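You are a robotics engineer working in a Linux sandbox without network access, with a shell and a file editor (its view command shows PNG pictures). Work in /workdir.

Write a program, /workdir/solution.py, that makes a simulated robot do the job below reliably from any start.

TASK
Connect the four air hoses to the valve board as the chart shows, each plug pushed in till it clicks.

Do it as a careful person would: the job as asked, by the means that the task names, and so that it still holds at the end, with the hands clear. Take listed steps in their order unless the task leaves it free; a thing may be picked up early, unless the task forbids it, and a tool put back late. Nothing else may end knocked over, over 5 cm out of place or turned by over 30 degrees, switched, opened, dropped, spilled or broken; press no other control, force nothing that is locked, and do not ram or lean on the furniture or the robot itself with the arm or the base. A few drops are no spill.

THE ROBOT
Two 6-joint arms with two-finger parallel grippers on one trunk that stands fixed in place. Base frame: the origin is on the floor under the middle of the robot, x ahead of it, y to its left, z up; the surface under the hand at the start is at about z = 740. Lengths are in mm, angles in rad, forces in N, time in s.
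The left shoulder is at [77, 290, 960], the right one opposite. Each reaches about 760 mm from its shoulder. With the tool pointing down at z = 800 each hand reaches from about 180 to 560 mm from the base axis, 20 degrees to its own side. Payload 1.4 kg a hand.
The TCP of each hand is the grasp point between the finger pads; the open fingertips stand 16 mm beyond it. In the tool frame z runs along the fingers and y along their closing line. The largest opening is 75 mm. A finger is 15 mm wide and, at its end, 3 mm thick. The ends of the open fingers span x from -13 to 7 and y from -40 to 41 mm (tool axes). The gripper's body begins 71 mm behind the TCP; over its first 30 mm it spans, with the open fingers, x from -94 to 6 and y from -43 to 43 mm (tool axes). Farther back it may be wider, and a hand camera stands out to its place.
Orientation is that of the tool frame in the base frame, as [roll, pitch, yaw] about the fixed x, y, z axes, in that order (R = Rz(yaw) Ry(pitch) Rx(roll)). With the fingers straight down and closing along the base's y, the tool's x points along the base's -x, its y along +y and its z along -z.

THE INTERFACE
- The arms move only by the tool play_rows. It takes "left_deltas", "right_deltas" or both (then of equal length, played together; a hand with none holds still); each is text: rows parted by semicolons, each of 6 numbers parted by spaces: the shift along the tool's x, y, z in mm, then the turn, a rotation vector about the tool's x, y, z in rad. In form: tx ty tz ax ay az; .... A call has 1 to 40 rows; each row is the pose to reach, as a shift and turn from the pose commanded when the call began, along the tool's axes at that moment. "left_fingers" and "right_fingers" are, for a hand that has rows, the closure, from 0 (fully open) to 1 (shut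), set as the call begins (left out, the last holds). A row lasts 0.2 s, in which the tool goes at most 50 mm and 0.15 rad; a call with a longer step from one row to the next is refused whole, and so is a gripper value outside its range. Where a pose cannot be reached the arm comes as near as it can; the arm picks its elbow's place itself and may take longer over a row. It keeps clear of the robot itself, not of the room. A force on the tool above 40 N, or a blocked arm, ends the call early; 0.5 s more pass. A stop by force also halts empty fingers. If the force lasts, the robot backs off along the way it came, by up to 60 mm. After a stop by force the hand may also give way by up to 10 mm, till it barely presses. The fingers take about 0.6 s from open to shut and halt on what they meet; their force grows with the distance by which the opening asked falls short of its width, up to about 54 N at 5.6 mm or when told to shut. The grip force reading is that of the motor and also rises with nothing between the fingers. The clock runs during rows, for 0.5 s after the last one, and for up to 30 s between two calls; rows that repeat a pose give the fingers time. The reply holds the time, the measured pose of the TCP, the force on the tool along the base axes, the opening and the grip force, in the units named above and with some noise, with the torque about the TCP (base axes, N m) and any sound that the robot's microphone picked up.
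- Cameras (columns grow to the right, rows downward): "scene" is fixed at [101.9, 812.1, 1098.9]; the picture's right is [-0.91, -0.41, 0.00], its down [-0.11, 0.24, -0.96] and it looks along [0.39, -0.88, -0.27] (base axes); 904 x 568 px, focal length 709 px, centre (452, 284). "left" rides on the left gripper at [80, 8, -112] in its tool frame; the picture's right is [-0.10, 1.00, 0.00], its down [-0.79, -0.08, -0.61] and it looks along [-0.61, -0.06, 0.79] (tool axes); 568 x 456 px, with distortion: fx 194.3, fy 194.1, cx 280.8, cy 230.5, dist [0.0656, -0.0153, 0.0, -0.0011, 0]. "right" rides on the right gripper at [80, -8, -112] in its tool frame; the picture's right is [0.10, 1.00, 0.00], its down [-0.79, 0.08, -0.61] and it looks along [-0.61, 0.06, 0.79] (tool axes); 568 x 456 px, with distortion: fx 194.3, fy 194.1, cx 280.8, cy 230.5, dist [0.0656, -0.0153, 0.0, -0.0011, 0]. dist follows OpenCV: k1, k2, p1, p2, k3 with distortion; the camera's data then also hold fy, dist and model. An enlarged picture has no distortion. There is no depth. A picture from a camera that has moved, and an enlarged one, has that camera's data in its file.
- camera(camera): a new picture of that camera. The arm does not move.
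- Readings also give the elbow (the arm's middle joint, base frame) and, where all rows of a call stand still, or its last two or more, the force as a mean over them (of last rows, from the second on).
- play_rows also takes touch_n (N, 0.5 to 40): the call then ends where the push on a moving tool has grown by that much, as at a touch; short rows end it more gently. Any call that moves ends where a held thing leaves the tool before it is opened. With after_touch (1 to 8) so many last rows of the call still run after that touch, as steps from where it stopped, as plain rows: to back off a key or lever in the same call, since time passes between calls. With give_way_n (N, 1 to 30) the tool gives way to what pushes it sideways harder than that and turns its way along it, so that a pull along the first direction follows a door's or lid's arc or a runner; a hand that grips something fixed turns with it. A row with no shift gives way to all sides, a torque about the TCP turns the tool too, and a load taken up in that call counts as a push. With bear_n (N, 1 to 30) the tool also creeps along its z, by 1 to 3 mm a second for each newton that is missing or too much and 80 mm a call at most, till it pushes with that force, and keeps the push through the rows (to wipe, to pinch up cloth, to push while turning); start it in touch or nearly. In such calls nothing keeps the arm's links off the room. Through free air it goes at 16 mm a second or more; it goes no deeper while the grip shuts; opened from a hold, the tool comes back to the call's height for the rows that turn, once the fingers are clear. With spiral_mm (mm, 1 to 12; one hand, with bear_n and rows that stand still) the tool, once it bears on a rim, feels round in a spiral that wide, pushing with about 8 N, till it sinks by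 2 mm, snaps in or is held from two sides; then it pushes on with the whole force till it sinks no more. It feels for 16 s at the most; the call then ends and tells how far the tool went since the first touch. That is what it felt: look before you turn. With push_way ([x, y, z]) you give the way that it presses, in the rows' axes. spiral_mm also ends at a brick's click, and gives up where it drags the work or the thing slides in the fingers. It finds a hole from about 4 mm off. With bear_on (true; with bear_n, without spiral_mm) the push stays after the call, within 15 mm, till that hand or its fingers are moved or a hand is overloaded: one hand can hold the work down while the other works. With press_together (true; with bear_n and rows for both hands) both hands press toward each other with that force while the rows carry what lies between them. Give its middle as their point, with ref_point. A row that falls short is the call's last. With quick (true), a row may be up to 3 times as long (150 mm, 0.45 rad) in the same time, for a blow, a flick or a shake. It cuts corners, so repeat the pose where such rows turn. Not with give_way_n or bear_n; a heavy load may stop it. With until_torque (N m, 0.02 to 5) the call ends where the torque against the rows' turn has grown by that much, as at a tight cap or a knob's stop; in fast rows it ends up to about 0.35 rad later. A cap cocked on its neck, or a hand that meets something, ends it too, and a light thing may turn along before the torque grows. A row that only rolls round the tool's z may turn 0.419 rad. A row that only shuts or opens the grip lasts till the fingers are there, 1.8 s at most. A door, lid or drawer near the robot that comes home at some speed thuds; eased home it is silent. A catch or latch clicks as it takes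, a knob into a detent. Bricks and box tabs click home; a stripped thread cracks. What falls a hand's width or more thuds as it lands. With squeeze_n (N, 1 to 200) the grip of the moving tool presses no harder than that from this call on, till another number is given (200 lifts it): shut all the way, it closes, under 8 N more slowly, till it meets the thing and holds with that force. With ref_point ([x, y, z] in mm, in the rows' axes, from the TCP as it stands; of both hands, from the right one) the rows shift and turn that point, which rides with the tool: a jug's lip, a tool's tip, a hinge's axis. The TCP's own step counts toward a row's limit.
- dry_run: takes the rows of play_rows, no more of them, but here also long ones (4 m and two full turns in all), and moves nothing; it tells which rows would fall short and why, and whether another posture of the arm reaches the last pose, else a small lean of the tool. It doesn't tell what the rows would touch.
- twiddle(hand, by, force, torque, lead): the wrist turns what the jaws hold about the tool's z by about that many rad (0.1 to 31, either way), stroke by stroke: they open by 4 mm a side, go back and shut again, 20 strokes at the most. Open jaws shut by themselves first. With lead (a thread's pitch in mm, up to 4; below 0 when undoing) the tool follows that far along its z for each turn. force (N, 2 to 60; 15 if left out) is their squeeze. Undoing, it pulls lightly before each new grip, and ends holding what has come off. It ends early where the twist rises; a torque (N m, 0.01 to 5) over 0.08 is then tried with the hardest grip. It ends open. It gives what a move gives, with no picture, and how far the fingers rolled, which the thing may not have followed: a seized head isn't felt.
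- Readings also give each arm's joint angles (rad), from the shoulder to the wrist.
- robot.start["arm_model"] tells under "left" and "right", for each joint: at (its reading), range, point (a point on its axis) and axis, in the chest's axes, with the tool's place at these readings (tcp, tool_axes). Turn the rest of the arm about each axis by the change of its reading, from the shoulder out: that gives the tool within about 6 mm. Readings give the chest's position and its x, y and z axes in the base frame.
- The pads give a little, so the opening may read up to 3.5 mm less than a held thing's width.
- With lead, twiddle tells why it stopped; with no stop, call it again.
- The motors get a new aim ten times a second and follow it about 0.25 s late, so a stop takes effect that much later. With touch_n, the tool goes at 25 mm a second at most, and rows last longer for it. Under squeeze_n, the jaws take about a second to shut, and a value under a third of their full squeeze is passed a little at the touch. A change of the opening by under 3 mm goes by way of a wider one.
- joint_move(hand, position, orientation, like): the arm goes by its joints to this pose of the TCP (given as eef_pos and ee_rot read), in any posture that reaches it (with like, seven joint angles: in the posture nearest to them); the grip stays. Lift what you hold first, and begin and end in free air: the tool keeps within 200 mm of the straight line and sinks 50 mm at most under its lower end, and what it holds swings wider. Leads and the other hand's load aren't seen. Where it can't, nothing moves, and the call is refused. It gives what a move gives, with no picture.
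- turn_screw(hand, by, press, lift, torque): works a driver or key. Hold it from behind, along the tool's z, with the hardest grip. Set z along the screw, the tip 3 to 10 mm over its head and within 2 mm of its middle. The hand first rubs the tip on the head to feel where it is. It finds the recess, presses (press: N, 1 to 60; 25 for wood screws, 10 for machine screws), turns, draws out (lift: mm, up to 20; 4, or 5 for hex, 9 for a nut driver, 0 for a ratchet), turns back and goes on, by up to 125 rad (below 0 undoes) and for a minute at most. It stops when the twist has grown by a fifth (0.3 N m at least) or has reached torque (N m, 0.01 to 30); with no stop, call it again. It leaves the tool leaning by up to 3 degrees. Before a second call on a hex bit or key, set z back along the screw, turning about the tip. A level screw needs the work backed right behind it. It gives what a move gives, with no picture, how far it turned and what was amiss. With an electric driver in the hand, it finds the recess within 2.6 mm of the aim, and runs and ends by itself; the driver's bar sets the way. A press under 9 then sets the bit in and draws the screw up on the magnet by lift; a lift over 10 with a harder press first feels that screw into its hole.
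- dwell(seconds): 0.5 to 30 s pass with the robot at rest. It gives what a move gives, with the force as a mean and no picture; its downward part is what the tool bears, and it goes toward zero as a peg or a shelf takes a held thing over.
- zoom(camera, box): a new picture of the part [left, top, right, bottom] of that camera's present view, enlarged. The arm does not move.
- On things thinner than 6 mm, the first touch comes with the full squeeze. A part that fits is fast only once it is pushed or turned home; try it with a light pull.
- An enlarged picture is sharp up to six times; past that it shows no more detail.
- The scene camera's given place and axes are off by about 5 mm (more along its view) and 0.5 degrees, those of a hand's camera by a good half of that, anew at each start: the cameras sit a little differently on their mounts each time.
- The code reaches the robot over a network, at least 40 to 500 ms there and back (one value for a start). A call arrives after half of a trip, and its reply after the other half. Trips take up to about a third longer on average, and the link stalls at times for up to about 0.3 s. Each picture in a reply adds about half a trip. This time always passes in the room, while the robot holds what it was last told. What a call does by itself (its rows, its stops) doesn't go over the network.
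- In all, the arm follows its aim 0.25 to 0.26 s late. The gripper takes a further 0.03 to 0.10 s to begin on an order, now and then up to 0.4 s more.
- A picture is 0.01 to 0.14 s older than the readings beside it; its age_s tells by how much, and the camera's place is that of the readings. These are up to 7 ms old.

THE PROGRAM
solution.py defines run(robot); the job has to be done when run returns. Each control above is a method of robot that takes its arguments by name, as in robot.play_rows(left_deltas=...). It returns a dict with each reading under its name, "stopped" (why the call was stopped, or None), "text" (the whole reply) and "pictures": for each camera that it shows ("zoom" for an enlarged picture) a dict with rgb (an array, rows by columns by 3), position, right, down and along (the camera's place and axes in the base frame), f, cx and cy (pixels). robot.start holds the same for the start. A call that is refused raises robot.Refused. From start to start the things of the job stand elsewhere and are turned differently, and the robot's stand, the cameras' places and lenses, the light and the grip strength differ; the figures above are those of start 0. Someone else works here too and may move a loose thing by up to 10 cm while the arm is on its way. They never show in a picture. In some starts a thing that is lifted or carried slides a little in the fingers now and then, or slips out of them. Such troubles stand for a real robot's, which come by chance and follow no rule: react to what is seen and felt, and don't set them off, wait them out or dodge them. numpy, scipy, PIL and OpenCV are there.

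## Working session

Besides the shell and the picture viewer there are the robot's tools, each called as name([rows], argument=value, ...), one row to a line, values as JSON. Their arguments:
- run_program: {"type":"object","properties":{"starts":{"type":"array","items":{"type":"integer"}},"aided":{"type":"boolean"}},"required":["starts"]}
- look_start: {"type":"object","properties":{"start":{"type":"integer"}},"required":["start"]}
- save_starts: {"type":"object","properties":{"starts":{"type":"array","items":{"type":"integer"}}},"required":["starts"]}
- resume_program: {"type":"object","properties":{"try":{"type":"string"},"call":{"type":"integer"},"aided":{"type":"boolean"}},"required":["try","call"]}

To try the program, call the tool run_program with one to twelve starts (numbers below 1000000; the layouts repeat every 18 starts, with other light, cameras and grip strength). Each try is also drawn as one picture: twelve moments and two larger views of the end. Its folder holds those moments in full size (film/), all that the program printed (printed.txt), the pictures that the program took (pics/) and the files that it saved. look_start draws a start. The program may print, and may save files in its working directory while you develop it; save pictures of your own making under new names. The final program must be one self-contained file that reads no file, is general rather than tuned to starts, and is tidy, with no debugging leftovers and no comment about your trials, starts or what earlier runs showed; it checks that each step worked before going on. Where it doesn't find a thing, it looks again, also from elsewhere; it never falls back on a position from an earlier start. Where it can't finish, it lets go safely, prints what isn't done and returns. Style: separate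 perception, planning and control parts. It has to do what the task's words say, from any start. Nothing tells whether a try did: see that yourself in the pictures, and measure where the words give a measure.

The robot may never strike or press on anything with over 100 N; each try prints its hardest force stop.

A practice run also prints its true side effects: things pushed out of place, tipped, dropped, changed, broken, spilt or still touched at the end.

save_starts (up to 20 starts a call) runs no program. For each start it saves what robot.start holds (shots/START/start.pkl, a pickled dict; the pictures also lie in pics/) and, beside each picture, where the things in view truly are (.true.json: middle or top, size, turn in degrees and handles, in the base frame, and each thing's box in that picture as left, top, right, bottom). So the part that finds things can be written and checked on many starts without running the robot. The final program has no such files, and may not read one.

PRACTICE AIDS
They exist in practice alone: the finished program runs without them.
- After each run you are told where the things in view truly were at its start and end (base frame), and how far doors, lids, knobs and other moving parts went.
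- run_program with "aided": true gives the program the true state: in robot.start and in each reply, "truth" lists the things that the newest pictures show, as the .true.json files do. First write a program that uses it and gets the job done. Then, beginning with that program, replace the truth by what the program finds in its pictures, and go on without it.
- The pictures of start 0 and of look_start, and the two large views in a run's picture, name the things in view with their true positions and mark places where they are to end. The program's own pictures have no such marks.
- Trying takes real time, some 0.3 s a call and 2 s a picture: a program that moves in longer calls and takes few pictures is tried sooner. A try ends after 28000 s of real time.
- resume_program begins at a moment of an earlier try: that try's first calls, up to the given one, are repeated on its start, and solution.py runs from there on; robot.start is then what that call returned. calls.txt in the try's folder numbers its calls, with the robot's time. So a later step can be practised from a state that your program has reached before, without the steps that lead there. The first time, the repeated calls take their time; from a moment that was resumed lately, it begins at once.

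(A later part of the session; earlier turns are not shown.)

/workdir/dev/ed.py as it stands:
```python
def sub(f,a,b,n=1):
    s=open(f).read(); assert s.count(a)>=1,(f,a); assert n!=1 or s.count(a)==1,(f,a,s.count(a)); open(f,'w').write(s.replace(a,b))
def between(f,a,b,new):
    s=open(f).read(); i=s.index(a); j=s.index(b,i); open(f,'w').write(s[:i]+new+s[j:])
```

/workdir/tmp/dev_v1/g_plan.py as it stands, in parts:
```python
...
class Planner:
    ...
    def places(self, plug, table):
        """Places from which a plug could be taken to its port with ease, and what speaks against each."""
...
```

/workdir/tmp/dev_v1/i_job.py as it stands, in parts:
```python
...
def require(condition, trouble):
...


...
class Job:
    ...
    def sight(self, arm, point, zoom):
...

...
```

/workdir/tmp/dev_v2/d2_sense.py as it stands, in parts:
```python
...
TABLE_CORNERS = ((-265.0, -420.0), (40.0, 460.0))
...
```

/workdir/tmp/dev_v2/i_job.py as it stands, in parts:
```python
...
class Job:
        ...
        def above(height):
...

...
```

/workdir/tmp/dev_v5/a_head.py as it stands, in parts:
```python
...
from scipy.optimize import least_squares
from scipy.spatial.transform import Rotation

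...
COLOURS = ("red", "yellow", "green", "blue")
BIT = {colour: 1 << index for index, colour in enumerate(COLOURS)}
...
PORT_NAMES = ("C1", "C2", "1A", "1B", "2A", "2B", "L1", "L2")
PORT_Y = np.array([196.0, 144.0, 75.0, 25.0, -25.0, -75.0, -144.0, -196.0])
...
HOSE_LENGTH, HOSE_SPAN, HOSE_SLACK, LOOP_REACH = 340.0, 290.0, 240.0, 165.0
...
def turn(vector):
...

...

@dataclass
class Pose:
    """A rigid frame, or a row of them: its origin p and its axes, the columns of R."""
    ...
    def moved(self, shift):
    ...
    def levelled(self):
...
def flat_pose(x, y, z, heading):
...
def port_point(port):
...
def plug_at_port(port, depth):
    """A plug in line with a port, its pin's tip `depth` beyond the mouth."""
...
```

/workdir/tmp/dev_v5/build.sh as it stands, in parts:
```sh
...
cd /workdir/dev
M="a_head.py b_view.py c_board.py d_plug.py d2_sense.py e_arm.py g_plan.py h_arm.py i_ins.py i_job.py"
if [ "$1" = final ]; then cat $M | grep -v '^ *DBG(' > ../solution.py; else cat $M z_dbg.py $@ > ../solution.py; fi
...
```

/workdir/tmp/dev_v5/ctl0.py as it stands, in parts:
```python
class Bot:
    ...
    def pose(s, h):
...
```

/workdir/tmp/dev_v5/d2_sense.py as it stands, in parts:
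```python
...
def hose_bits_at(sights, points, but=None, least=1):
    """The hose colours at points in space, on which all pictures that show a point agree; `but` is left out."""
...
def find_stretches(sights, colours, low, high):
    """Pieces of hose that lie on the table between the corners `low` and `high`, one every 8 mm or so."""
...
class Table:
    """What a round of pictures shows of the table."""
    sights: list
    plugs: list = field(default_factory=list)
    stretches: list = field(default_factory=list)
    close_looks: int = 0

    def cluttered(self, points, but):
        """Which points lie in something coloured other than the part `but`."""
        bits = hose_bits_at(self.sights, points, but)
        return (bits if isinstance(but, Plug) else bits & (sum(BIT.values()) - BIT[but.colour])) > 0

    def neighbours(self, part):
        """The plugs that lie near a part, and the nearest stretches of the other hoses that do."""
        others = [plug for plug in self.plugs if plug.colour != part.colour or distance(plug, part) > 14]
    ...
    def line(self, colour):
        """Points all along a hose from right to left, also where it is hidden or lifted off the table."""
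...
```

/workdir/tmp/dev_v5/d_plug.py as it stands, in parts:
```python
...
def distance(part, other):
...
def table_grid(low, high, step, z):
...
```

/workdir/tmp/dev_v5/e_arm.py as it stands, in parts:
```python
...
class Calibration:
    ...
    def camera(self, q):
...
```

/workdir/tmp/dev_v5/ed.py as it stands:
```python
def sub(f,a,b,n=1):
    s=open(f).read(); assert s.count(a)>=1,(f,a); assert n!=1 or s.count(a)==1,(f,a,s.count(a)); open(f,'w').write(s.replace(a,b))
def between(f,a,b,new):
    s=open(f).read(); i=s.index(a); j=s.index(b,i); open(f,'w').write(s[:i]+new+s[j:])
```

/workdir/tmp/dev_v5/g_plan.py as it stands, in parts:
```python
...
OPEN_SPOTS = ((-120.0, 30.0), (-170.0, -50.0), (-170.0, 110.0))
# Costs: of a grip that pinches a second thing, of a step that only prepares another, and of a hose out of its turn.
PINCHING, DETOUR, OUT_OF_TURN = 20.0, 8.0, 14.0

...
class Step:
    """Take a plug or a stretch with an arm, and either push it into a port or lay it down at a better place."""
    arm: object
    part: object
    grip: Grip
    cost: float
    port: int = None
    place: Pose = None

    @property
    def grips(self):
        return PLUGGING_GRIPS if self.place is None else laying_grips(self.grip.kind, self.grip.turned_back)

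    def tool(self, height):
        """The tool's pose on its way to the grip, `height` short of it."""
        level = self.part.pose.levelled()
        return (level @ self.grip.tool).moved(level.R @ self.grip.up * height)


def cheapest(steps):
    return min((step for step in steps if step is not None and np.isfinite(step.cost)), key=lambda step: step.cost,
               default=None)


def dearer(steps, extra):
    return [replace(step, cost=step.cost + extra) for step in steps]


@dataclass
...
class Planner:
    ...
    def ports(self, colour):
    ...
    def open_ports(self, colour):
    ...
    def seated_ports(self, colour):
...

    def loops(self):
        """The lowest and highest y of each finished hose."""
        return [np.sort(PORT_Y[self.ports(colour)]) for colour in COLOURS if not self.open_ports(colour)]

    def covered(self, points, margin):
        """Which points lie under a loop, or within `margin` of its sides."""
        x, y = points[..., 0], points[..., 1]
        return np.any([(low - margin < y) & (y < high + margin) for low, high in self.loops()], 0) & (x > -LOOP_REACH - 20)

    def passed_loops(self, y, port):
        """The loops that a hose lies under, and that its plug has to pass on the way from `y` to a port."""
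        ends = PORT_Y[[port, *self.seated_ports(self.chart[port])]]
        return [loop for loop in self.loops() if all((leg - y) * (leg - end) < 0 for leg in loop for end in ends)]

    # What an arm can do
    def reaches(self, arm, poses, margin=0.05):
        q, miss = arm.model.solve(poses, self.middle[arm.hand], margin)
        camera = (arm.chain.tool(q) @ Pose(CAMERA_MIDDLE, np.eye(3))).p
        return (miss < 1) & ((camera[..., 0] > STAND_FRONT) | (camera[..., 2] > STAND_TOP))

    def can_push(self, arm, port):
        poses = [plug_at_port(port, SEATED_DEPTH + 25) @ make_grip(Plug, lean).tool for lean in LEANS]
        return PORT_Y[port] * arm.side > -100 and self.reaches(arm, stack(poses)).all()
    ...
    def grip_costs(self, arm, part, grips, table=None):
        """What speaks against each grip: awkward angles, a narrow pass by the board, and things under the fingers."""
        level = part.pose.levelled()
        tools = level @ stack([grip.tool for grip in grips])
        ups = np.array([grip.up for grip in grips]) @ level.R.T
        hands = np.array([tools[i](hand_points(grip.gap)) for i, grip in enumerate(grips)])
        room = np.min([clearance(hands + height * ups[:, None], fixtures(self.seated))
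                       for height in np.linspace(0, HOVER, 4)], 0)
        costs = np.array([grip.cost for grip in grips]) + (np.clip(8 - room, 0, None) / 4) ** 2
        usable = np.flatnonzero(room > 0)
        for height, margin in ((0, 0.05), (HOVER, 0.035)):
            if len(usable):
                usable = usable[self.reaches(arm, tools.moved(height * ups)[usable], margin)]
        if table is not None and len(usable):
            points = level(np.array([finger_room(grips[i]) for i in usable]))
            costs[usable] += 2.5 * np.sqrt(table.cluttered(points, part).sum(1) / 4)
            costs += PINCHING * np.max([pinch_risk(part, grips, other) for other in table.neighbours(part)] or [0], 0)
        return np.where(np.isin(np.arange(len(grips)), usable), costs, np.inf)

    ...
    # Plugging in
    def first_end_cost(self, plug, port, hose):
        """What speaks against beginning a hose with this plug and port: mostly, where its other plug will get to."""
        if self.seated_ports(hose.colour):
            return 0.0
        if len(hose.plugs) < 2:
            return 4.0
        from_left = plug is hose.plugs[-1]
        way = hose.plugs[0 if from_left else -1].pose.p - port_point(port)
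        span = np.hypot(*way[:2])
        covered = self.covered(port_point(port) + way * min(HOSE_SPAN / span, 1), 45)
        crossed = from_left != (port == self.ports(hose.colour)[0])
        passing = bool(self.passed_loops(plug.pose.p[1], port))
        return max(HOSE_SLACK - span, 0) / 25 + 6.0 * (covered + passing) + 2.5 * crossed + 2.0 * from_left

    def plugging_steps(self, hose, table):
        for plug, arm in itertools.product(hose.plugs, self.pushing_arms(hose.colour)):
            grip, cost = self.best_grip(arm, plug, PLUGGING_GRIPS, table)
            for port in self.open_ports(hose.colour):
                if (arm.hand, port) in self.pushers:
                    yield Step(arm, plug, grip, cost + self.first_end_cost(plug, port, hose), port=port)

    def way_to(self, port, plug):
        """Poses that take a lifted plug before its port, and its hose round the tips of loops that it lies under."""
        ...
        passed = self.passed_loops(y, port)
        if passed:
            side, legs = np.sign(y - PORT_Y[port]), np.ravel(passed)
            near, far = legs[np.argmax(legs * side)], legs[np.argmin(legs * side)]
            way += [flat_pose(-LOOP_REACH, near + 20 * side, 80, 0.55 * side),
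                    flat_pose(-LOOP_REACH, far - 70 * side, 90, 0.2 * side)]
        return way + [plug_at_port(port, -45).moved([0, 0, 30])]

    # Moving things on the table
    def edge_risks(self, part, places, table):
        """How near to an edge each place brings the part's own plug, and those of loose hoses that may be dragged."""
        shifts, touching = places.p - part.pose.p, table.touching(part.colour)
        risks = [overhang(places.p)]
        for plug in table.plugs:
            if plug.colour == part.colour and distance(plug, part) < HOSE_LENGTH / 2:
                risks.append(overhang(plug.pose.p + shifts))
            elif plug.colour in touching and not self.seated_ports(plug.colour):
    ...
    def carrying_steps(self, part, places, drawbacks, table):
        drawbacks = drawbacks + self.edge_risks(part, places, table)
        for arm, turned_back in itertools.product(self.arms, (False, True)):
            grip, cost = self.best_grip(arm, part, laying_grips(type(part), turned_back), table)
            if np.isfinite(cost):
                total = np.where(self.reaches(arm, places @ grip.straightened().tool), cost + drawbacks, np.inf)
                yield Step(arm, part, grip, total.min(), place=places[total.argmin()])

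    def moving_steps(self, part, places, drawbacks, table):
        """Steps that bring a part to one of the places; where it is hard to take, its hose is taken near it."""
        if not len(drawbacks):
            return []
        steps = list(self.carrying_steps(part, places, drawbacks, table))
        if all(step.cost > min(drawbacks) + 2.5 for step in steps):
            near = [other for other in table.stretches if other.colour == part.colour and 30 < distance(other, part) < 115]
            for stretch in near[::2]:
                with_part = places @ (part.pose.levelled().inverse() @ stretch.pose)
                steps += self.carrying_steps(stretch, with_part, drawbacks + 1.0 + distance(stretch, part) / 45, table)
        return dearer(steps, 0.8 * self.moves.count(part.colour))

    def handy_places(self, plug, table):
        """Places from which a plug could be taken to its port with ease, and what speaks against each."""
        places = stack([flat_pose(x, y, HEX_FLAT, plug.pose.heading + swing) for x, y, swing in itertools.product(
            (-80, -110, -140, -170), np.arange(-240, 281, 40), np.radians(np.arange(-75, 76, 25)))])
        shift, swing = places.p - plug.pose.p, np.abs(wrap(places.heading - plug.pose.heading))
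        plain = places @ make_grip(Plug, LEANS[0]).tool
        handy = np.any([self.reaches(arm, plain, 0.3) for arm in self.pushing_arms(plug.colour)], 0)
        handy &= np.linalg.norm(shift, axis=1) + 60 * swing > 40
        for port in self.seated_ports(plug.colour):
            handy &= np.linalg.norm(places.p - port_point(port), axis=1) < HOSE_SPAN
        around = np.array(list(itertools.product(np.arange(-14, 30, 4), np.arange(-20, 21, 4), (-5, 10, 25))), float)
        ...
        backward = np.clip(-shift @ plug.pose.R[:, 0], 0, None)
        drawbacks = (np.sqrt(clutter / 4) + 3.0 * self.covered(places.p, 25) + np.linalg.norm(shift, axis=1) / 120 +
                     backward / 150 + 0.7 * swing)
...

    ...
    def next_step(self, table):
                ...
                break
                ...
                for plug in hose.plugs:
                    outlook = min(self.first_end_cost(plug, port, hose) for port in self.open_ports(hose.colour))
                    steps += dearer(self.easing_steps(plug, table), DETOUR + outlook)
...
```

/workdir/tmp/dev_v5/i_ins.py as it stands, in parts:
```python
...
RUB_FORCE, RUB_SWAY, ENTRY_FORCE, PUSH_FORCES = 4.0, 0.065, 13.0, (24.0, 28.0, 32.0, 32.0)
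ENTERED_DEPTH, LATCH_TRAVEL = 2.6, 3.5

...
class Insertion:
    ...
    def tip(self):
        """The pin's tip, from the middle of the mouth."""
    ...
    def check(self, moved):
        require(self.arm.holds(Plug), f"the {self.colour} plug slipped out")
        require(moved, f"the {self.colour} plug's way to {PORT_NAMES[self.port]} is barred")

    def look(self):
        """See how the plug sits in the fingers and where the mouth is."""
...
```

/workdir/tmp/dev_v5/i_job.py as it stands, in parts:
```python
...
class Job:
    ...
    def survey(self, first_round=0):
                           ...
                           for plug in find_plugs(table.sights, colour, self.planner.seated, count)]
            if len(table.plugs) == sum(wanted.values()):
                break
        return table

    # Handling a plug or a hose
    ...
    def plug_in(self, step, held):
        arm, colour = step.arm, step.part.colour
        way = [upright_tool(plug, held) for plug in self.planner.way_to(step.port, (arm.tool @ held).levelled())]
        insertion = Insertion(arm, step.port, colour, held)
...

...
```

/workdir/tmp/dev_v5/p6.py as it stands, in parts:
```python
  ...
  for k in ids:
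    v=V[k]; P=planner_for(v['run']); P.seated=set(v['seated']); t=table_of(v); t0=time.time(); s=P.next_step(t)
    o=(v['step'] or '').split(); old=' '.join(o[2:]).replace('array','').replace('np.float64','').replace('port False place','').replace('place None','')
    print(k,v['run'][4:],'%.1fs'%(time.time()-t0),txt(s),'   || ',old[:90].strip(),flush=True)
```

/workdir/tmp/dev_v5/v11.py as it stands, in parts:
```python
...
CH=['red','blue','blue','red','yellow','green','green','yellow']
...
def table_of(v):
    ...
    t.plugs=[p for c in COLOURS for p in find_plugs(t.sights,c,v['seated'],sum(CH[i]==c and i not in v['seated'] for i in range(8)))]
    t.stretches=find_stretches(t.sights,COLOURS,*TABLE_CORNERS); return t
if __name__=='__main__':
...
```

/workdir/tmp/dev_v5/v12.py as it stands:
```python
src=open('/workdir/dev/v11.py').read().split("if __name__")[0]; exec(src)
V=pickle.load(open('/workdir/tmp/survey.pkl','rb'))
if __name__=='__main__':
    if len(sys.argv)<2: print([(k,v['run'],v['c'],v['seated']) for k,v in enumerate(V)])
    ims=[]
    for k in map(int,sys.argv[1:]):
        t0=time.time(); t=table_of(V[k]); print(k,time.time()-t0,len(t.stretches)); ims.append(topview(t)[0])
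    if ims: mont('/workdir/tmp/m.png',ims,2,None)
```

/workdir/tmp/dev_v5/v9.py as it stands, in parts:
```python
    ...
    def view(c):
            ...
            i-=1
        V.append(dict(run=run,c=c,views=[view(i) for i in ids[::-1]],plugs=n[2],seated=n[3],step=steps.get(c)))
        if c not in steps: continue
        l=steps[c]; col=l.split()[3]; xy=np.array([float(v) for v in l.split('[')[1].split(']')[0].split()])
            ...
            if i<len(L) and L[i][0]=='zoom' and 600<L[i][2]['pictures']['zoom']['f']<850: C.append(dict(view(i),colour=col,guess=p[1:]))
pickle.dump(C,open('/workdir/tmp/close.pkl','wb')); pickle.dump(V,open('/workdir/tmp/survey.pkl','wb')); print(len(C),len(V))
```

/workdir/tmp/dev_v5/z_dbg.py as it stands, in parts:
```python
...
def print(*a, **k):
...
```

```bash
cd /workdir/dev; python3 - <<'E'
exec(open('ed.py').read())
sub('a_head.py','from scipy.spatial.transform','from scipy.spatial import ConvexHull\nfrom scipy.spatial.transform')
sub('d2_sense.py','''@dataclass
class Table:''','''def loop_outline(sights, colour, ends):
    """The outline, seen from above, of a finished hose with its ports at the y's `ends`, as both hands see it."""
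    low, high = (-LOOP_REACH - 45, ends.min() - 100), (-40, ends.max() + 100)
    grid = np.array([table_grid(low, high, 3.0, z) for z in np.arange(4.0, 90.0, 3.0)])
    sides = [[sight for sight in sights if sight.view.camera.p[1] * side > 0] for side in (1, -1)]
    seen = grid[np.all([hose_bits_at(side, grid) & BIT[colour] for side in sides], 0)][:, :2]
    legs = 45.0 if (seen[:, 0] < -120).sum() > 10 else LOOP_REACH
    return ConvexHull([*seen, *itertools.product((0, -legs), ends)])


@dataclass
class Table:''')
sub('d2_sense.py','''    close_looks: int = 0
''','''    loops: list = field(default_factory=list)
    close_looks: int = 0

    def loop_room(self, points):
        """How far points lie from the nearest loop, seen from above; below zero inside one."""
        lines = [loop.equations for loop in self.loops] or [np.array([[0, 0, np.inf]])]
        return np.min([(points[..., :2] @ line[:, :2].T + line[:, 2]).max(-1) for line in lines], 0)
''')
sub('i_job.py','''            if len(table.plugs) == sum(wanted.values()):
                break
''','''            if len(table.plugs) == sum(wanted.values()):
                break
        table.loops = [loop_outline(table.sights, *loop) for loop in self.planner.loops().items()]
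''')
sub('g_plan.py','''        return [np.sort(PORT_Y[self.ports(colour)]) for colour in COLOURS if not self.open_ports(colour)]
''','''        return {colour: np.sort(PORT_Y[self.ports(colour)]) for colour in COLOURS if not self.open_ports(colour)}
''')
between('g_plan.py','    def covered(self','    def passed_loops','')
sub('g_plan.py','for loop in self.loops() if all(','for loop in self.loops().values() if all(')
sub('g_plan.py','''            costs += PINCHING *''','''            costs[usable] += LASSOING * np.clip((4 - table.loop_room(points).min(1)) / 10, 0, 1)
            costs += PINCHING *''')
sub('g_plan.py','''# Costs: of a grip that pinches a second thing, of a step that only prepares another, and of a hose out of its turn.
PINCHING, DETOUR, OUT_OF_TURN = 20.0, 8.0, 14.0''','''# Costs: of a grip that pinches a second thing or puts a finger through a loop, of a step that only prepares another,
# and of a hose out of its turn.
PINCHING, LASSOING, DETOUR, OUT_OF_TURN = 20.0, 30.0, 8.0, 14.0''')
between('g_plan.py','    def first_end_cost','    def plugging_steps','''    def first_end_cost(self, plug, port, hose, table):
        """What speaks against beginning a hose with this plug and port: mostly, where its other plug will get to."""
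        if self.seated_ports(hose.colour):
            return 0.0
        if len(hose.plugs) < 2:
            return 4.0
        from_left = plug is hose.plugs[-1]
        way = hose.plugs[0 if from_left else -1].pose.p - port_point(port)
        span = np.hypot(*way[:2])
        covered = table.loop_room(port_point(port) + way * min(HOSE_SPAN / span, 1)) < 45
        crossed = way[1] * (PORT_Y[self.ports(hose.colour)].mean() - PORT_Y[port]) < 0
        passing = bool(self.passed_loops(plug.pose.p[1], port))
        return max(HOSE_SLACK - span, 0) / 25 + 11.0 * covered + 6.0 * passing + 3.5 * crossed + 2.0 * from_left

''')
sub('g_plan.py','self.first_end_cost(plug, port, hose), port','self.first_end_cost(plug, port, hose, table), port')
sub('g_plan.py','self.first_end_cost(plug, port, hose) for','self.first_end_cost(plug, port, hose, table) for')
sub('g_plan.py','3.0 * self.covered(places.p, 25)','np.clip(40 - table.loop_room(places.p), 0, 30) / 5')
sub('g_plan.py','''            near = [other for other in table.stretches if other.colour == part.colour and 30 < distance(other, part) < 115]
            for stretch in near[::2]:''','''            own = [other for other in table.stretches if other.colour == part.colour]
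            near = [other for other in own if distance(other, part) > 30 and table.loop_room(other.pose.p) > 8]
            for stretch in sorted(near, key=functools.partial(distance, part))[:11:2]:''')
sub('i_ins.py','''        require(moved, f"the {self.colour} plug's way to {PORT_NAMES[self.port]} is barred")
''','''        require(moved, f"the {self.colour} plug's way to {PORT_NAMES[self.port]} is barred")
        require(abs(self.tip[1]) < MOST_ASIDE, f"the {self.colour} plug is held back from {PORT_NAMES[self.port]}")
''')
sub('i_ins.py','ENTERED_DEPTH, LATCH_TRAVEL = 2.6, 3.5','ENTERED_DEPTH, LATCH_TRAVEL, MOST_ASIDE = 2.6, 3.5, 20.0')
sub('v11.py',"    t.stretches=find_stretches(t.sights,COLOURS,*TABLE_CORNERS); return t","""    t.loops=[loop_outline(t.sights,c,PORT_Y[[i for i in range(8) if CH[i]==c]]) for c in COLOURS if all(i in v['seated'] for i in range(8) if CH[i]==c)]
    t.stretches=find_stretches(t.sights,COLOURS,*TABLE_CORNERS); return t""")
E
sed -n 1,20p v11.py; python3 v9.py 026_start78 026_start51 026_start48 026_start53 026_start59; python3 v12.py | tr ')' '\n' | awk 'NR%1==0' | tr -d "(',[]" | sed 's/026_start//' | awk '{printf "%s:%s@%s(%d) ",$1,$2,$3,NF-3}'
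```

```text
import pickle,sys,time,os
sys.path.insert(0,"/workdir/dev")
for f in ('a_head','b_view','c_board','d_plug','d2_sense','dbg'): exec(open('/workdir/dev/'+f+'.py').read())
from mont import mont
np.set_printoptions(precision=2,suppress=True,linewidth=200)
CH=['red','blue','blue','red','yellow','green','green','yellow']
def mk(s,point=None):
    v=View(s['rgb'],Pose(*s['cam']),s['f'],np.array(s['cen']))
    if point is None: point=v.on_plane(np.array([284.,226.]),2,0)
    return Sight(v,Colours(v.rgb,s['tint']),v.f/np.linalg.norm(v.camera.p-point))
BGR={'red':(255,0,0),'green':(0,255,0),'blue':(0,128,255),'yellow':(255,255,0)}
def topview(table,k=1.3):
    g=table_grid((-255,-330),(60,440),1/k,3.)[::-1,::-1]; im=np.zeros(g.shape,np.float32); n=np.zeros(g.shape[:2]+(1,))
    for s in table.sights[:4]:
        px=s.view.pixels(g); ok=s.view.shows(px)[...,None]; im+=sample(s.view.rgb,px)*ok; n+=ok
    im=np.ascontiguousarray(np.clip(im/np.maximum(n,1),0,255).astype(np.uint8))
    P=lambda p:(int((440-p[1])*k),int((60-p[0])*k))
    for s in table.stretches: cv2.line(im,P(s.pose([-3,0,0])),P(s.pose([3,0,0])),(255,255,255),1); cv2.circle(im,P(s.pose.p),1,(0,0,0),-1)
    for p in table.plugs: cv2.arrowedLine(im,P(p.pose.p),P(p.pose([31,0,0])),(255,0,255),1)
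    return im,P
0:025_start60@50(0) 1:025_start60@72(0) 2:025_start60@106(0) 3:025_start60@139(0) 4:025_start60@142(0) 5:025_start60@145(0) 6:025_start60@167(0) 7:025_start60@188(0) 8:025_start60@210(0) 9:025_start60@268(1) 10:025_start60@295(1) 11:025_start60@317(1) 12:025_start60@355(2) 13:025_start60@394(3) 14:025_start60@432(4) 15:025_start60@468(5) 16:025_start60@471(5) 17:025_start60@482(5) 18:025_start60@485(5) 19:025_start60@507(5) 20:025_start60@523(5) 21:025_start60@539(5) 22:025_start60@553(5) 23:025_start60@569(5) 24:025_start41@50(0) 25:025_start41@83(1) 26:025_start41@118(2) 27:025_start41@139(2) 28:025_start41@161(2) 29:025_start41@183(2) 30:025_start41@218(2) 31:025_start41@265(3) 32:025_start41@290(3) 33:025_start41@324(3) 34:025_start41@357(3) 35:025_start41@382(3) 36:025_start41@407(3) 37:025_start41@441(3) 38:025_start41@466(3) 39:025_start41@491(3) 40:025_start41@524(3) 41:025_start41@555(3) 42:025_start41@558(3) 43:025_start41@591(3) 44:025_start41@594(3) 45:025_start41@625(3) 46:025_start41@658(3) 47:025_start41@692(3) 48:025_start57@50(0) 49:025_start57@83(1) 50:025_start57@105(1) 51:025_start57@127(1) 52:025_start57@149(1) 53:025_start57@186(2) 54:025_start57@221(3) 55:025_start57@224(3) 56:025_start57@245(3) 57:025_start57@248(3) 58:025_start57@281(4) 59:025_start57@312(5) 60:025_start57@334(5) 61:025_start57@368(6) 62:025_start57@396(6) 63:025_start57@433(7) 64:025_start57@453(7) 65:025_start57@484(8) 66:025_start47@46(0) 67:025_start47@68(0) 68:025_start47@90(0) 69:025_start47@120(1) 70:025_start47@142(1) 71:025_start47@176(2) 72:025_start47@198(2) 73:025_start47@221(2) 74:025_start47@257(3) 75:025_start47@287(4) 76:025_start47@323(5) 77:025_start47@359(6) 78:025_start47@394(7) 79:025_start47@424(8) 80:025_start44@50(0) 81:025_start44@71(0) 82:025_start44@92(0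) 83:025_start44@114(0) 84:025_start44@147(1) 85:025_start44@168(1) 86:025_start44@203(2) 87:025_start44@236(3) 88:025_start44@257(3) 89:025_start44@292(4) 90:025_start44@329(5) 91:025_start44@361(6) 92:025_start44@396(7) 93:025_start44@429(8) 94:025_start50@50(0) 95:025_start50@72(0) 96:025_start50@106(1) 97:025_start50@139(2) 98:025_start50@161(2) 99:025_start50@182(2) 100:025_start50@205(2) 101:025_start50@243(3) 102:025_start50@274(4) 103:025_start50@309(5) 104:025_start50@339(6) 105:025_start50@372(7) 106:025_start50@410(8) :@(-3) Traceback (most recent call last):
  File "/workdir/dev/v9.py", line 23, in <module>
    p=min((p for p in n[2] if p[0]==col),key=lambda p:np.linalg.norm(p[1]-xy))
ValueError: min() iterable argument is empty
```

```bash
cd /workdir/dev; python3 - <<'E'
exec(open('ed.py').read())
between('v9.py',"        if c not in steps: continue","pickle.dump(C","")
sub('v9.py',"pickle.dump(C,open('/workdir/tmp/close.pkl','wb')); ","")
sub('v9.py',"print(len(C),len(V))","print({v['run']:k for k,v in reversed(list(enumerate(V)))},len(V))")
sub('v11.py',"    return im,P","    for l in table.loops: cv2.polylines(im,[np.array([P(p) for p in l.points[l.vertices]])],True,(0,0,0),1)\n    return im,P")
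E
python3 v9.py 026_start78 026_start51 026_start48 026_start53 026_start59 026_start45 026_start46 026_start49; python3 v12.py 9 11 33 35 38 41
```

```text
{'026_start49': 122, '026_start46': 107, '026_start45': 92, '026_start59': 78, '026_start53': 62, '026_start48': 44, '026_start51': 24, '026_start78': 0} 135
9 2.675532817840576 84
11 1.8156614303588867 42
33 2.6672728061676025 112
35 1.945871114730835 105
38 2.9827487468719482 80
41 1.970773458480835 54
```

View /workdir/tmp/m.png

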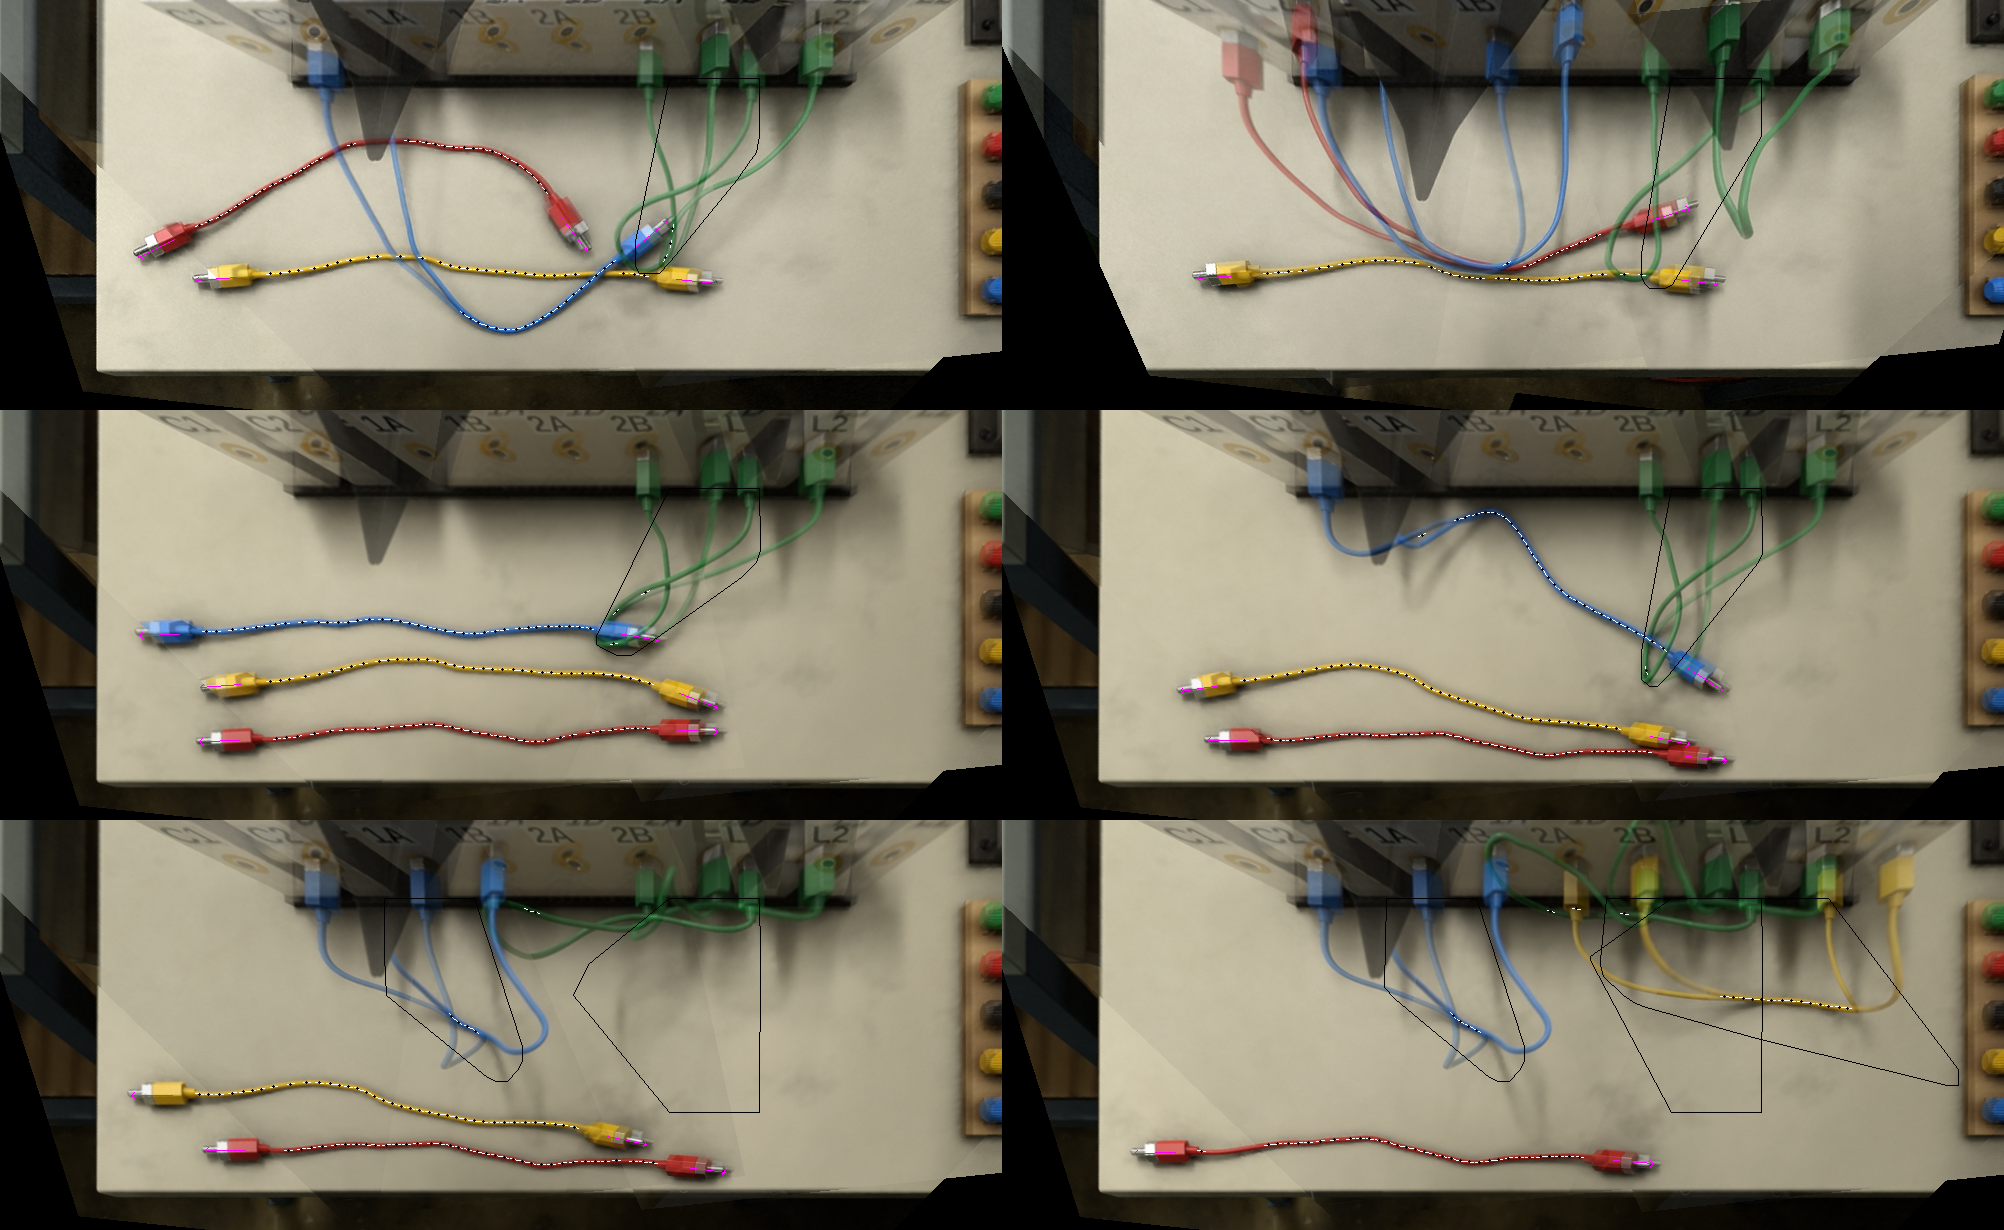

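```bash
cd /workdir/dev; python3 - <<'E'
exec(open('ed.py').read())
between('d2_sense.py','def loop_outline','@dataclass\nclass Table','''@dataclass
class Loop:
    """A finished hose, which stands out from the board: its ports' y and its outline as seen from above."""
    ends: np.ndarray
    outline: ConvexHull

    def room(self, points):
        """How far points lie from the outline; below zero inside it."""
        lines = self.outline.equations
        return (points[..., :2] @ lines[:, :2].T + lines[:, 2]).max(-1)

    def cuts_off(self, y, ports):
        """Whether the loop lies between `y` and all of the ports."""
        sides = np.sign(PORT_Y[ports, None] - self.ends)
        tip = min(self.outline.points, key=lambda point: point[0])
        return (np.ptp(sides) == 0) & ((y - tip[1]) * sides[0, 0] < 0)


def find_loop(sights, colour, ends):
    """A finished hose, from the points in space at which both hands' cameras see its colour."""
    low, high = (-LOOP_REACH - 45, max(ends.min() - 100, -250)), (-40, ends.max() + 100)
    grid = np.array([table_grid(low, high, 3.0, z) for z in np.arange(4.0, 90.0, 3.0)])
    sides = [[sight for sight in sights if sight.view.camera.p[1] * side > 0] for side in (1, -1)]
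    seen = grid[np.all([hose_bits_at(side, grid) & BIT[colour] for side in sides], 0)][:, :2]
    legs = 45.0 if (seen[:, 0] < -100).sum() > 10 else LOOP_REACH
    return Loop(ends, ConvexHull([*seen, *itertools.product((0, -legs), ends)]))


''')
between('d2_sense.py','    def loop_room','    def cluttered','''    def loop_room(self, points):
        return np.min([np.full(points.shape[:-1], np.inf), *(loop.room(points) for loop in self.loops)], 0)

    def loops_over(self, colour):
        line = self.line(colour)
        return [loop for loop in self.loops if (loop.room(line) < 5).any()]

''')
sub('i_job.py','''        table.loops = [loop_outline(table.sights, *loop) for loop in self.planner.loops().items()]
''','''        table.loops = [find_loop(table.sights, colour, PORT_Y[self.planner.ports(colour)])
                       for colour in COLOURS if not wanted[colour]]
''')
sub('i_job.py','self.planner.way_to(step.port, (arm.tool @ held).levelled())','step.way_to_port((arm.tool @ held).levelled())')
between('g_plan.py','    def loops(self)','    # What an arm can do','''    def passed_loops(self, plug, port, table):
        """The loops that a hose lies under, and that its plug has to pass on the way to a port."""
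        ports = [port, *self.seated_ports(plug.colour)]
        return [loop for loop in table.loops_over(plug.colour) if loop.cuts_off(plug.pose.p[1], ports)]

    def cut_off(self, colour, points, table):
        """Which points are parted from both ports of a hose by a loop that it lies under."""
        return np.any([loop.cuts_off(points[..., 1], self.ports(colour)) for loop in table.loops_over(colour)], 0)

''')
sub('g_plan.py','''        passing = bool(self.passed_loops(plug.pose.p[1], port))
        return max(HOSE_SLACK - span, 0) / 25 + 11.0 * covered + 6.0 * passing + 3.5 * crossed + 2.0 * from_left''','''        return max(HOSE_SLACK - span, 0) / 25 + 11.0 * covered + 3.5 * crossed + 2.0 * from_left''')
between('g_plan.py','                    yield Step(arm, plug, grip, cost + self.first_end','    # Moving things on the table','''                    passed = self.passed_loops(plug, port, table)
                    drawbacks = self.first_end_cost(plug, port, hose, table) + PASSING * bool(passed)
                    yield Step(arm, plug, grip, cost + drawbacks, port=port, passed=passed)

''')
sub('g_plan.py','''    place: Pose = None
''','''    place: Pose = None
    passed: list = ()
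''')
sub('g_plan.py','''        return (level @ self.grip.tool).moved(level.R @ self.grip.up * height)
''','''        return (level @ self.grip.tool).moved(level.R @ self.grip.up * height)

    def way_to_port(self, plug):
        """Poses that take the lifted plug before its port, and its hose round the tips of the loops to be passed."""
        way = [plug.moved([min(-70 - plug.p[0], 0), 0, 0])]
        if self.passed:
            side = np.sign(self.passed[0].ends[0] - PORT_Y[self.port])
            spread = np.concatenate([loop.outline.points[:, 1] for loop in self.passed]) * side
            way += [flat_pose(-LOOP_REACH, (spread.max() + 20) * side, 80, 0.55 * side),
                    flat_pose(-LOOP_REACH, (spread.min() - 70) * side, 90, 0.2 * side)]
        return way + [plug_at_port(self.port, -45).moved([0, 0, 30])]
''')
sub('g_plan.py','''# Costs: of a grip that pinches a second thing or puts a finger through a loop, of a step that only prepares another,
# and of a hose out of its turn.
PINCHING, LASSOING, DETOUR, OUT_OF_TURN = 20.0, 30.0, 8.0, 14.0''','''# Costs: of a grip that pinches a second thing or puts a finger through a loop, of carrying a hose past a loop that it
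# lies under, of a step that only prepares another, and of a hose out of its turn.
PINCHING, LASSOING, PASSING, DETOUR, OUT_OF_TURN = 20.0, 30.0, 15.0, 8.0, 14.0''')
sub('g_plan.py','''        drawbacks = drawbacks + self.edge_risks(part, places, table)
''','''        drawbacks = drawbacks + self.edge_risks(part, places, table) + PASSING * self.cut_off(part.colour, part.pose.p, table)
''')
sub('g_plan.py','''        handy &= np.linalg.norm(shift, axis=1) + 60 * swing > 40
''','''        handy &= (np.linalg.norm(shift, axis=1) + 60 * swing > 40) & ~self.cut_off(plug.colour, places.p, table)
''')
sub('g_plan.py','''            near = [other for other in own if distance(other, part) > 30 and table.loop_room(other.pose.p) > 8]
''','''            near = [other for other in own if distance(other, part) > 30 and table.loop_room(other.pose.p) > 8
                    and not self.cut_off(part.colour, other.pose.p, table)]
''')
sub('v11.py','loop_outline(','find_loop(')
sub('v11.py','l.points[l.vertices]','l.outline.points[l.outline.vertices]')
E
grep -n "cut_off(part.colour, other" g_plan.py; (python3 p6.py $(seq 0 12) > ../tmp/o1.txt 2>&1 &  python3 p6.py $(seq 24 43) > ../tmp/o2.txt 2>&1 & python3 p6.py $(seq 44 77) > ../tmp/o3.txt 2>&1 & python3 p6.py $(seq 78 106) > ../tmp/o4.txt 2>&1 & python3 p6.py $(seq 107 134) > ../tmp/o5.txt 2>&1; wait); cat ../tmp/o1.txt ../tmp/o2.txt | sed 's/grip \[[^]]*\]//g; s/gap [0-9]*//g; s/  */ /g' | cut -c1-150
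```

```text
297:                    and not self.cut_off(part.colour, other.pose.p, table)]
0 start78 5.9s right blue Plug [-187. -2.] -> (array([-190., 30.]), 90) cost -4.1 || left blue [-157. -10. 3.] Stretch (([-169., 24., 3.]), (-90.0)) c
1 start78 3.0s left blue Plug [-172. 63.] -> (array([-190., 230.]), 90) cost 1.8 || left blue [-172. 63. 7.] Plug (([-190., 230., 7.]), (90.0)) co
2 start78 1.0s left yellow Plug [-155. 151.] -> (array([-150., 255.]), 90) cost -11.1 || left yellow [-155. 151. 7.] Plug (([-150., 255., 7.]), (90.0)
3 start78 2.0s left blue Plug [-192. 229.] -> (array([-190., 260.]), 90) cost 1.7 || left green [-132. -119. 7.] Plug port 2B cost 2.7
4 start78 1.5s right green Plug [-48. 178.] -> L1 cost 0.0 || right green [-48. 178. 7.] Plug port L1 cost 0.5
5 start78 0.6s left blue Plug [-192. 229.] -> (array([-190., 260.]), 90) cost -4.5 || left blue [-192. 229. 7.] Plug (([-190., 260., 7.]), (90.0)) cos
6 start78 0.6s left blue Plug [-192. 260.] -> (array([-190., 285.]), 90) cost -4.9 || left blue [-192. 260. 7.] Plug (([-190., 285., 7.]), (90.0)) cos
7 start78 0.7s left blue Plug [-195. 282.] -> (array([-190., 310.]), 90) cost -6.2 || left blue [-195. 282. 7.] Plug (([-190., 310., 7.]), (90.0)) cos
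8 start78 12.4s left yellow Stretch [-145. 90.] -> (array([-183., 83.]), 77) cost 11.5 || left blue [-192. 308. 7.] Plug port C2 cost 2.9
9 start78 5.8s right blue Stretch [-172. 4.] -> (array([-122., 54.]), -50) cost 12.1 || left blue [-130. -49. 7.] Plug port 1A cost 7.9
10 start78 1.3s left red Plug [-123. 306.] -> C1 cost 4.0 || left red [-122. 308. 7.] Plug port C1 cost 4.3
11 start78 7.9s left red Stretch [-121. -18.] -> (array([-92., 42.]), -65) cost 10.8 || left red [-110. -59. 7.] Plug port 1B cost 0.3
12 start78 7.7s right red Stretch [-127. 12.] -> (array([-102., 78.]), -52) cost 13.6 || right red [-141. 29. 3.] Stretch (([-136., 34., 3.]), (-31.0)
24 start51 7.2s left blue Stretch [-90. 83.] -> (array([-99., 175.]), -88) cost -7.7 || left blue [-90. 83. 3.] Stretch (([-99., 175., 3.]), (-89.0)) 
25 start51 12.1s left blue Stretch [-106. 173.] -> (array([-109., 223.]), -86) cost -9.8 || left blue [-106. 173. 3.] Stretch (([-109., 223., 3.]), (-
26 start51 4.1s left yellow Stretch [-135. 185.] -> (array([-139., 222.]), -86) cost -1.3 || left yellow [-140. 218. 7.] Plug (([-140., 255., 7.]), (9
27 start51 1.4s left blue Plug [-116. 255.] -> (array([-120., 310.]), 90) cost -11.6 || left blue [-116. 255. 7.] Plug (([-120., 310., 7.]), (90.0)) c
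28 start51 12.9s left green Plug [-85. 304.] -> 2B cost 11.4 || left green [-85. 304. 7.] Plug port 2B cost 7.9
29 start51 3.8s right green Plug [-44. -54.] -> L1 cost 1.3 || right green [-44. -54. 7.] Plug port L1 cost 1.3
30 start51 3.6s right green Plug [-35. -36.] -> L1 cost 1.0 || right green [-35. -35. 7.] Plug port L1 cost 2.1
31 start51 2.5s left red Plug [-174. 158.] -> (array([-190., 255.]), 90) cost -6.2 || left red [-174. 158. 7.] Plug (([-190., 255., 7.]), (90.0)) c
32 start51 0.6s left blue Plug [-125. 245.] -> (array([-110., 310.]), 90) cost -4.9 || left blue [-125. 245. 7.] Plug (([-110., 310., 7.]), (90.0)) co
33 start51 11.8s left blue Stretch [-106. 10.] -> (array([-94., 84.]), -63) cost 11.6 || left blue [-112. 302. 7.] Plug port C2 cost 9.5
34 start51 8.7s left yellow Stretch [-147. -24.] -> (array([-178., -3.]), 83) cost 10.3 || left yellow [-148. -38. 3.] Stretch (([-180., -17., 3.]), (
35 start51 4.4s left blue Stretch [-101. -28.] -> (array([-102., 60.]), 63) cost 11.8 || left blue [-138. -88. 7.] Plug port 1A cost 1.4
36 start51 1.7s left green Plug [-50. -61.] -> 2B cost 6.4 || left green [-50. -61. 7.] Plug port 2B cost 6.4
37 start51 0.7s left yellow Plug [-152. 272.] -> (array([-150., 310.]), 90) cost -5.8 || left yellow [-152. 272. 7.] Plug (([-150., 310., 7.]), (90.0)
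38 start51 1.6s right yellow Plug [-152. 308.] -> L2 cost 2.5 || left yellow [-184. -27. 7.] Plug port 2A cost 5.5
39 start51 3.8s left red Plug [-207. -88.] -> 1B cost 14.0 || right yellow [-164. 229. 7.] Plug port L2 cost 0.0
40 start51 0.7s left red Plug [-194. 251.] -> (array([-190., 310.]), 90) cost -6.4 || left red [-194. 251. 7.] Plug (([-190., 310., 7.]), (90.0)) cost
41 start51 1.5s left red Plug [-202. -30.] -> 1B cost 0.0 || left red [-202. -30. 7.] Plug port 1B cost 0.0
42 start51 0.6s left red Plug [-194. 272.] -> C1 cost 1.4 || left red [-194. 272. 7.] Plug port C1 cost 1.4
43 start51 0.0s None || 
```

```bash
cd /workdir/dev; python3 - <<'E'
exec(open('ed.py').read())
sub('g_plan.py','''        return max(HOSE_SLACK - span, 0) / 25 + 11.0 * covered + 3.5 * crossed + 2.0 * from_left''','''        doubled_back = (way[1] > 0) == from_left
        return max(HOSE_SLACK - span, 0) / 25 + 11.0 * covered + 3.5 * crossed + 3.5 * doubled_back + 2.0 * from_left''')
sub('v9.py',"seated=n[3],step","seated=n[3],moves=n[7],step")
sub('p6.py',"P.seated=set(v['seated']);","P.seated=set(v['seated']); P.moves=list(v['moves']);")
sub('p6.py',"""    print(k,v['run'][4:]""","""    if os.environ.get('DIFF') and s and v['step']:
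        xy=np.array([float(x) for x in v['step'].split('[')[1].split(']')[0].split()])
        if np.linalg.norm(xy-s.part.pose.p)<12 and o[2]==s.arm.hand and (f'port {PORT_NAMES[s.port]}' if s.port is not None else 'port False') in v['step']: continue
    elif os.environ.get('DIFF') and not s and not v['step']: continue
    print(k,v['run'][4:]""")
E
cat > pall.sh <<'E'
#!/bin/bash
# offline planner over a range of surveys, in parallel; prints only the choices that differ
n=$(( ($2-$1)/6+1 ))
for j in 0 1 2 3 4 5; do a=$(($1+j*n)); b=$((a+n-1)); [ $b -gt $2 ] && b=$2; [ $a -le $b ] && OMP_NUM_THREADS=1 DIFF=1 python3 p6.py $(seq $a $b) > ../tmp/o$j.txt 2>&1 & done; wait
cat ../tmp/o[0-5].txt | sed 's/grip \[[^]]*\]//g; s/gap [0-9]*//g; s/array//; s/[()]//g; s/\. / /g; s/  */ /g' | cut -c1-160; rm -f ../tmp/o[0-5].txt
E
chmod +x pall.sh; nproc; python3 v9.py 026_start78 026_start51 026_start48 026_start53 026_start59 026_start45 026_start46 026_start49; ./pall.sh 24 134
```

```text
2
{'026_start49': 122, '026_start46': 107, '026_start45': 92, '026_start59': 78, '026_start53': 62, '026_start48': 44, '026_start51': 24, '026_start78': 0} 135
26 start51 5.5s left yellow Stretch [-135 185.] -> [-139., 222.], -86 cost -1.3 || left yellow [-140 218 7.] Plug [-140., 255., 7.], 90.0 
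28 start51 14.8s left red Plug [-174 158.] -> [-190., 255.], 90 cost 12.1 || left green [-85 304 7.] Plug port 2B cost 7.9
34 start51 8.1s left yellow Stretch [-147 -24.] -> [-178., -3.], 83 cost 11.1 || left yellow [-148 -38 3.] Stretch [-180., -17., 3.], 81.0 gap
35 start51 13.2s left blue Stretch [-101 -28.] -> [-102., 60.], 63 cost 15.0 || left blue [-138 -88 7.] Plug port 1A cost 1.4
38 start51 1.2s left yellow Plug [-152 308.] -> 2A cost 4.3 || left yellow [-184 -27 7.] Plug port 2A cost 5.5
39 start51 2.6s left red Plug [-207 -88.] -> 1B cost 14.0 || right yellow [-164 229 7.] Plug port L2 cost 0.0
45 start48 21.3s left yellow Plug [-93 197.] -> [-110., 255.], 90 cost 8.0 || left red [-192 204 7.] Plug [-190., 255., 7.], 90.0 cost
48 start48 15.2s left yellow Stretch [-110 204.] -> [-148., 210.], -84 cost 11.5 || left yellow [-108 186 3.] Stretch [-146., 192., 3.], -82.0 
49 start48 12.7s left blue Stretch [-80 202.] -> [-43., 196.], -83 cost 11.1 || left blue [-80 181 3.] Stretch [-42., 175., 3.], -88.0 co
50 start48 9.2s left blue Stretch [-78 214.] -> [-115., 224.], -78 cost 12.3 || left blue [-76 185 3.] Stretch [-113., 194., 3.], 87.0 co
53 start48 9.9s left blue Stretch [-92 -7.] -> [-99., 71.], -50 cost 14.4 || left blue [-72 -38 7.] Plug port 1A cost 0.5
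55 start48 8.9s left yellow Stretch [-151 41.] -> [-145., 116.], 88 cost 0.4 || left yellow [-146 235 7.] Plug [-150., 310., 7.], 90.0 co
70 start53 5.5s left yellow Stretch [-123 43.] -> [-111., 103.], 87 cost -0.0 || left yellow [-128 250 7.] Plug [-110., 310., 7.], 90.0 co
81 start59 8.6s left blue Stretch [-83 66.] -> [-88., 140.], 84 cost -1.1 || left blue [-82 81 3.] Stretch [-86., 155., 3.], 86.0 c
85 start59 4.6s left yellow Stretch [-106 36.] -> [-50., 82.], 92 cost -0.3 || left yellow [-51 257 7.] Plug [-60., 310., 7.], 90.0 cost
100 start45 5.7s left yellow Stretch [-110 31.] -> [-58., 56.], 100 cost 0.4 || left yellow [-58 280 7.] Plug [-60., 310., 7.], 90.0 cost
111 start46 1.2s left red Plug [-162 114.] -> [-160., 180.], 90 cost -4.4 || left blue [-79 -27 7.] Plug port 1A cost 3.0
113 start46 4.5s left yellow Stretch [-129 41.] -> [-93., 99.], 94 cost -0.7 || left yellow [-96 252 7.] Plug [-100., 310., 7.], 90.0 cos
114 start46 18.8s left red Stretch [-146 -58.] -> [-184., -52.], 82 cost 13.2 || left red [-149 8 3.] Stretch [-187., 13., 3.], -82.0 cost
117 start46 4.4s left red Plug [-169 -84.] -> 1B cost 14.0 || right yellow [-122 244 7.] Plug port L2 cost 0.0
128 start49 5.4s left yellow Stretch [-168 44.] -> [-143., 104.], -85 cost -0.8 || left yellow [-175 196 3.] Stretch [-148., 256., 3.], -83.0 
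```

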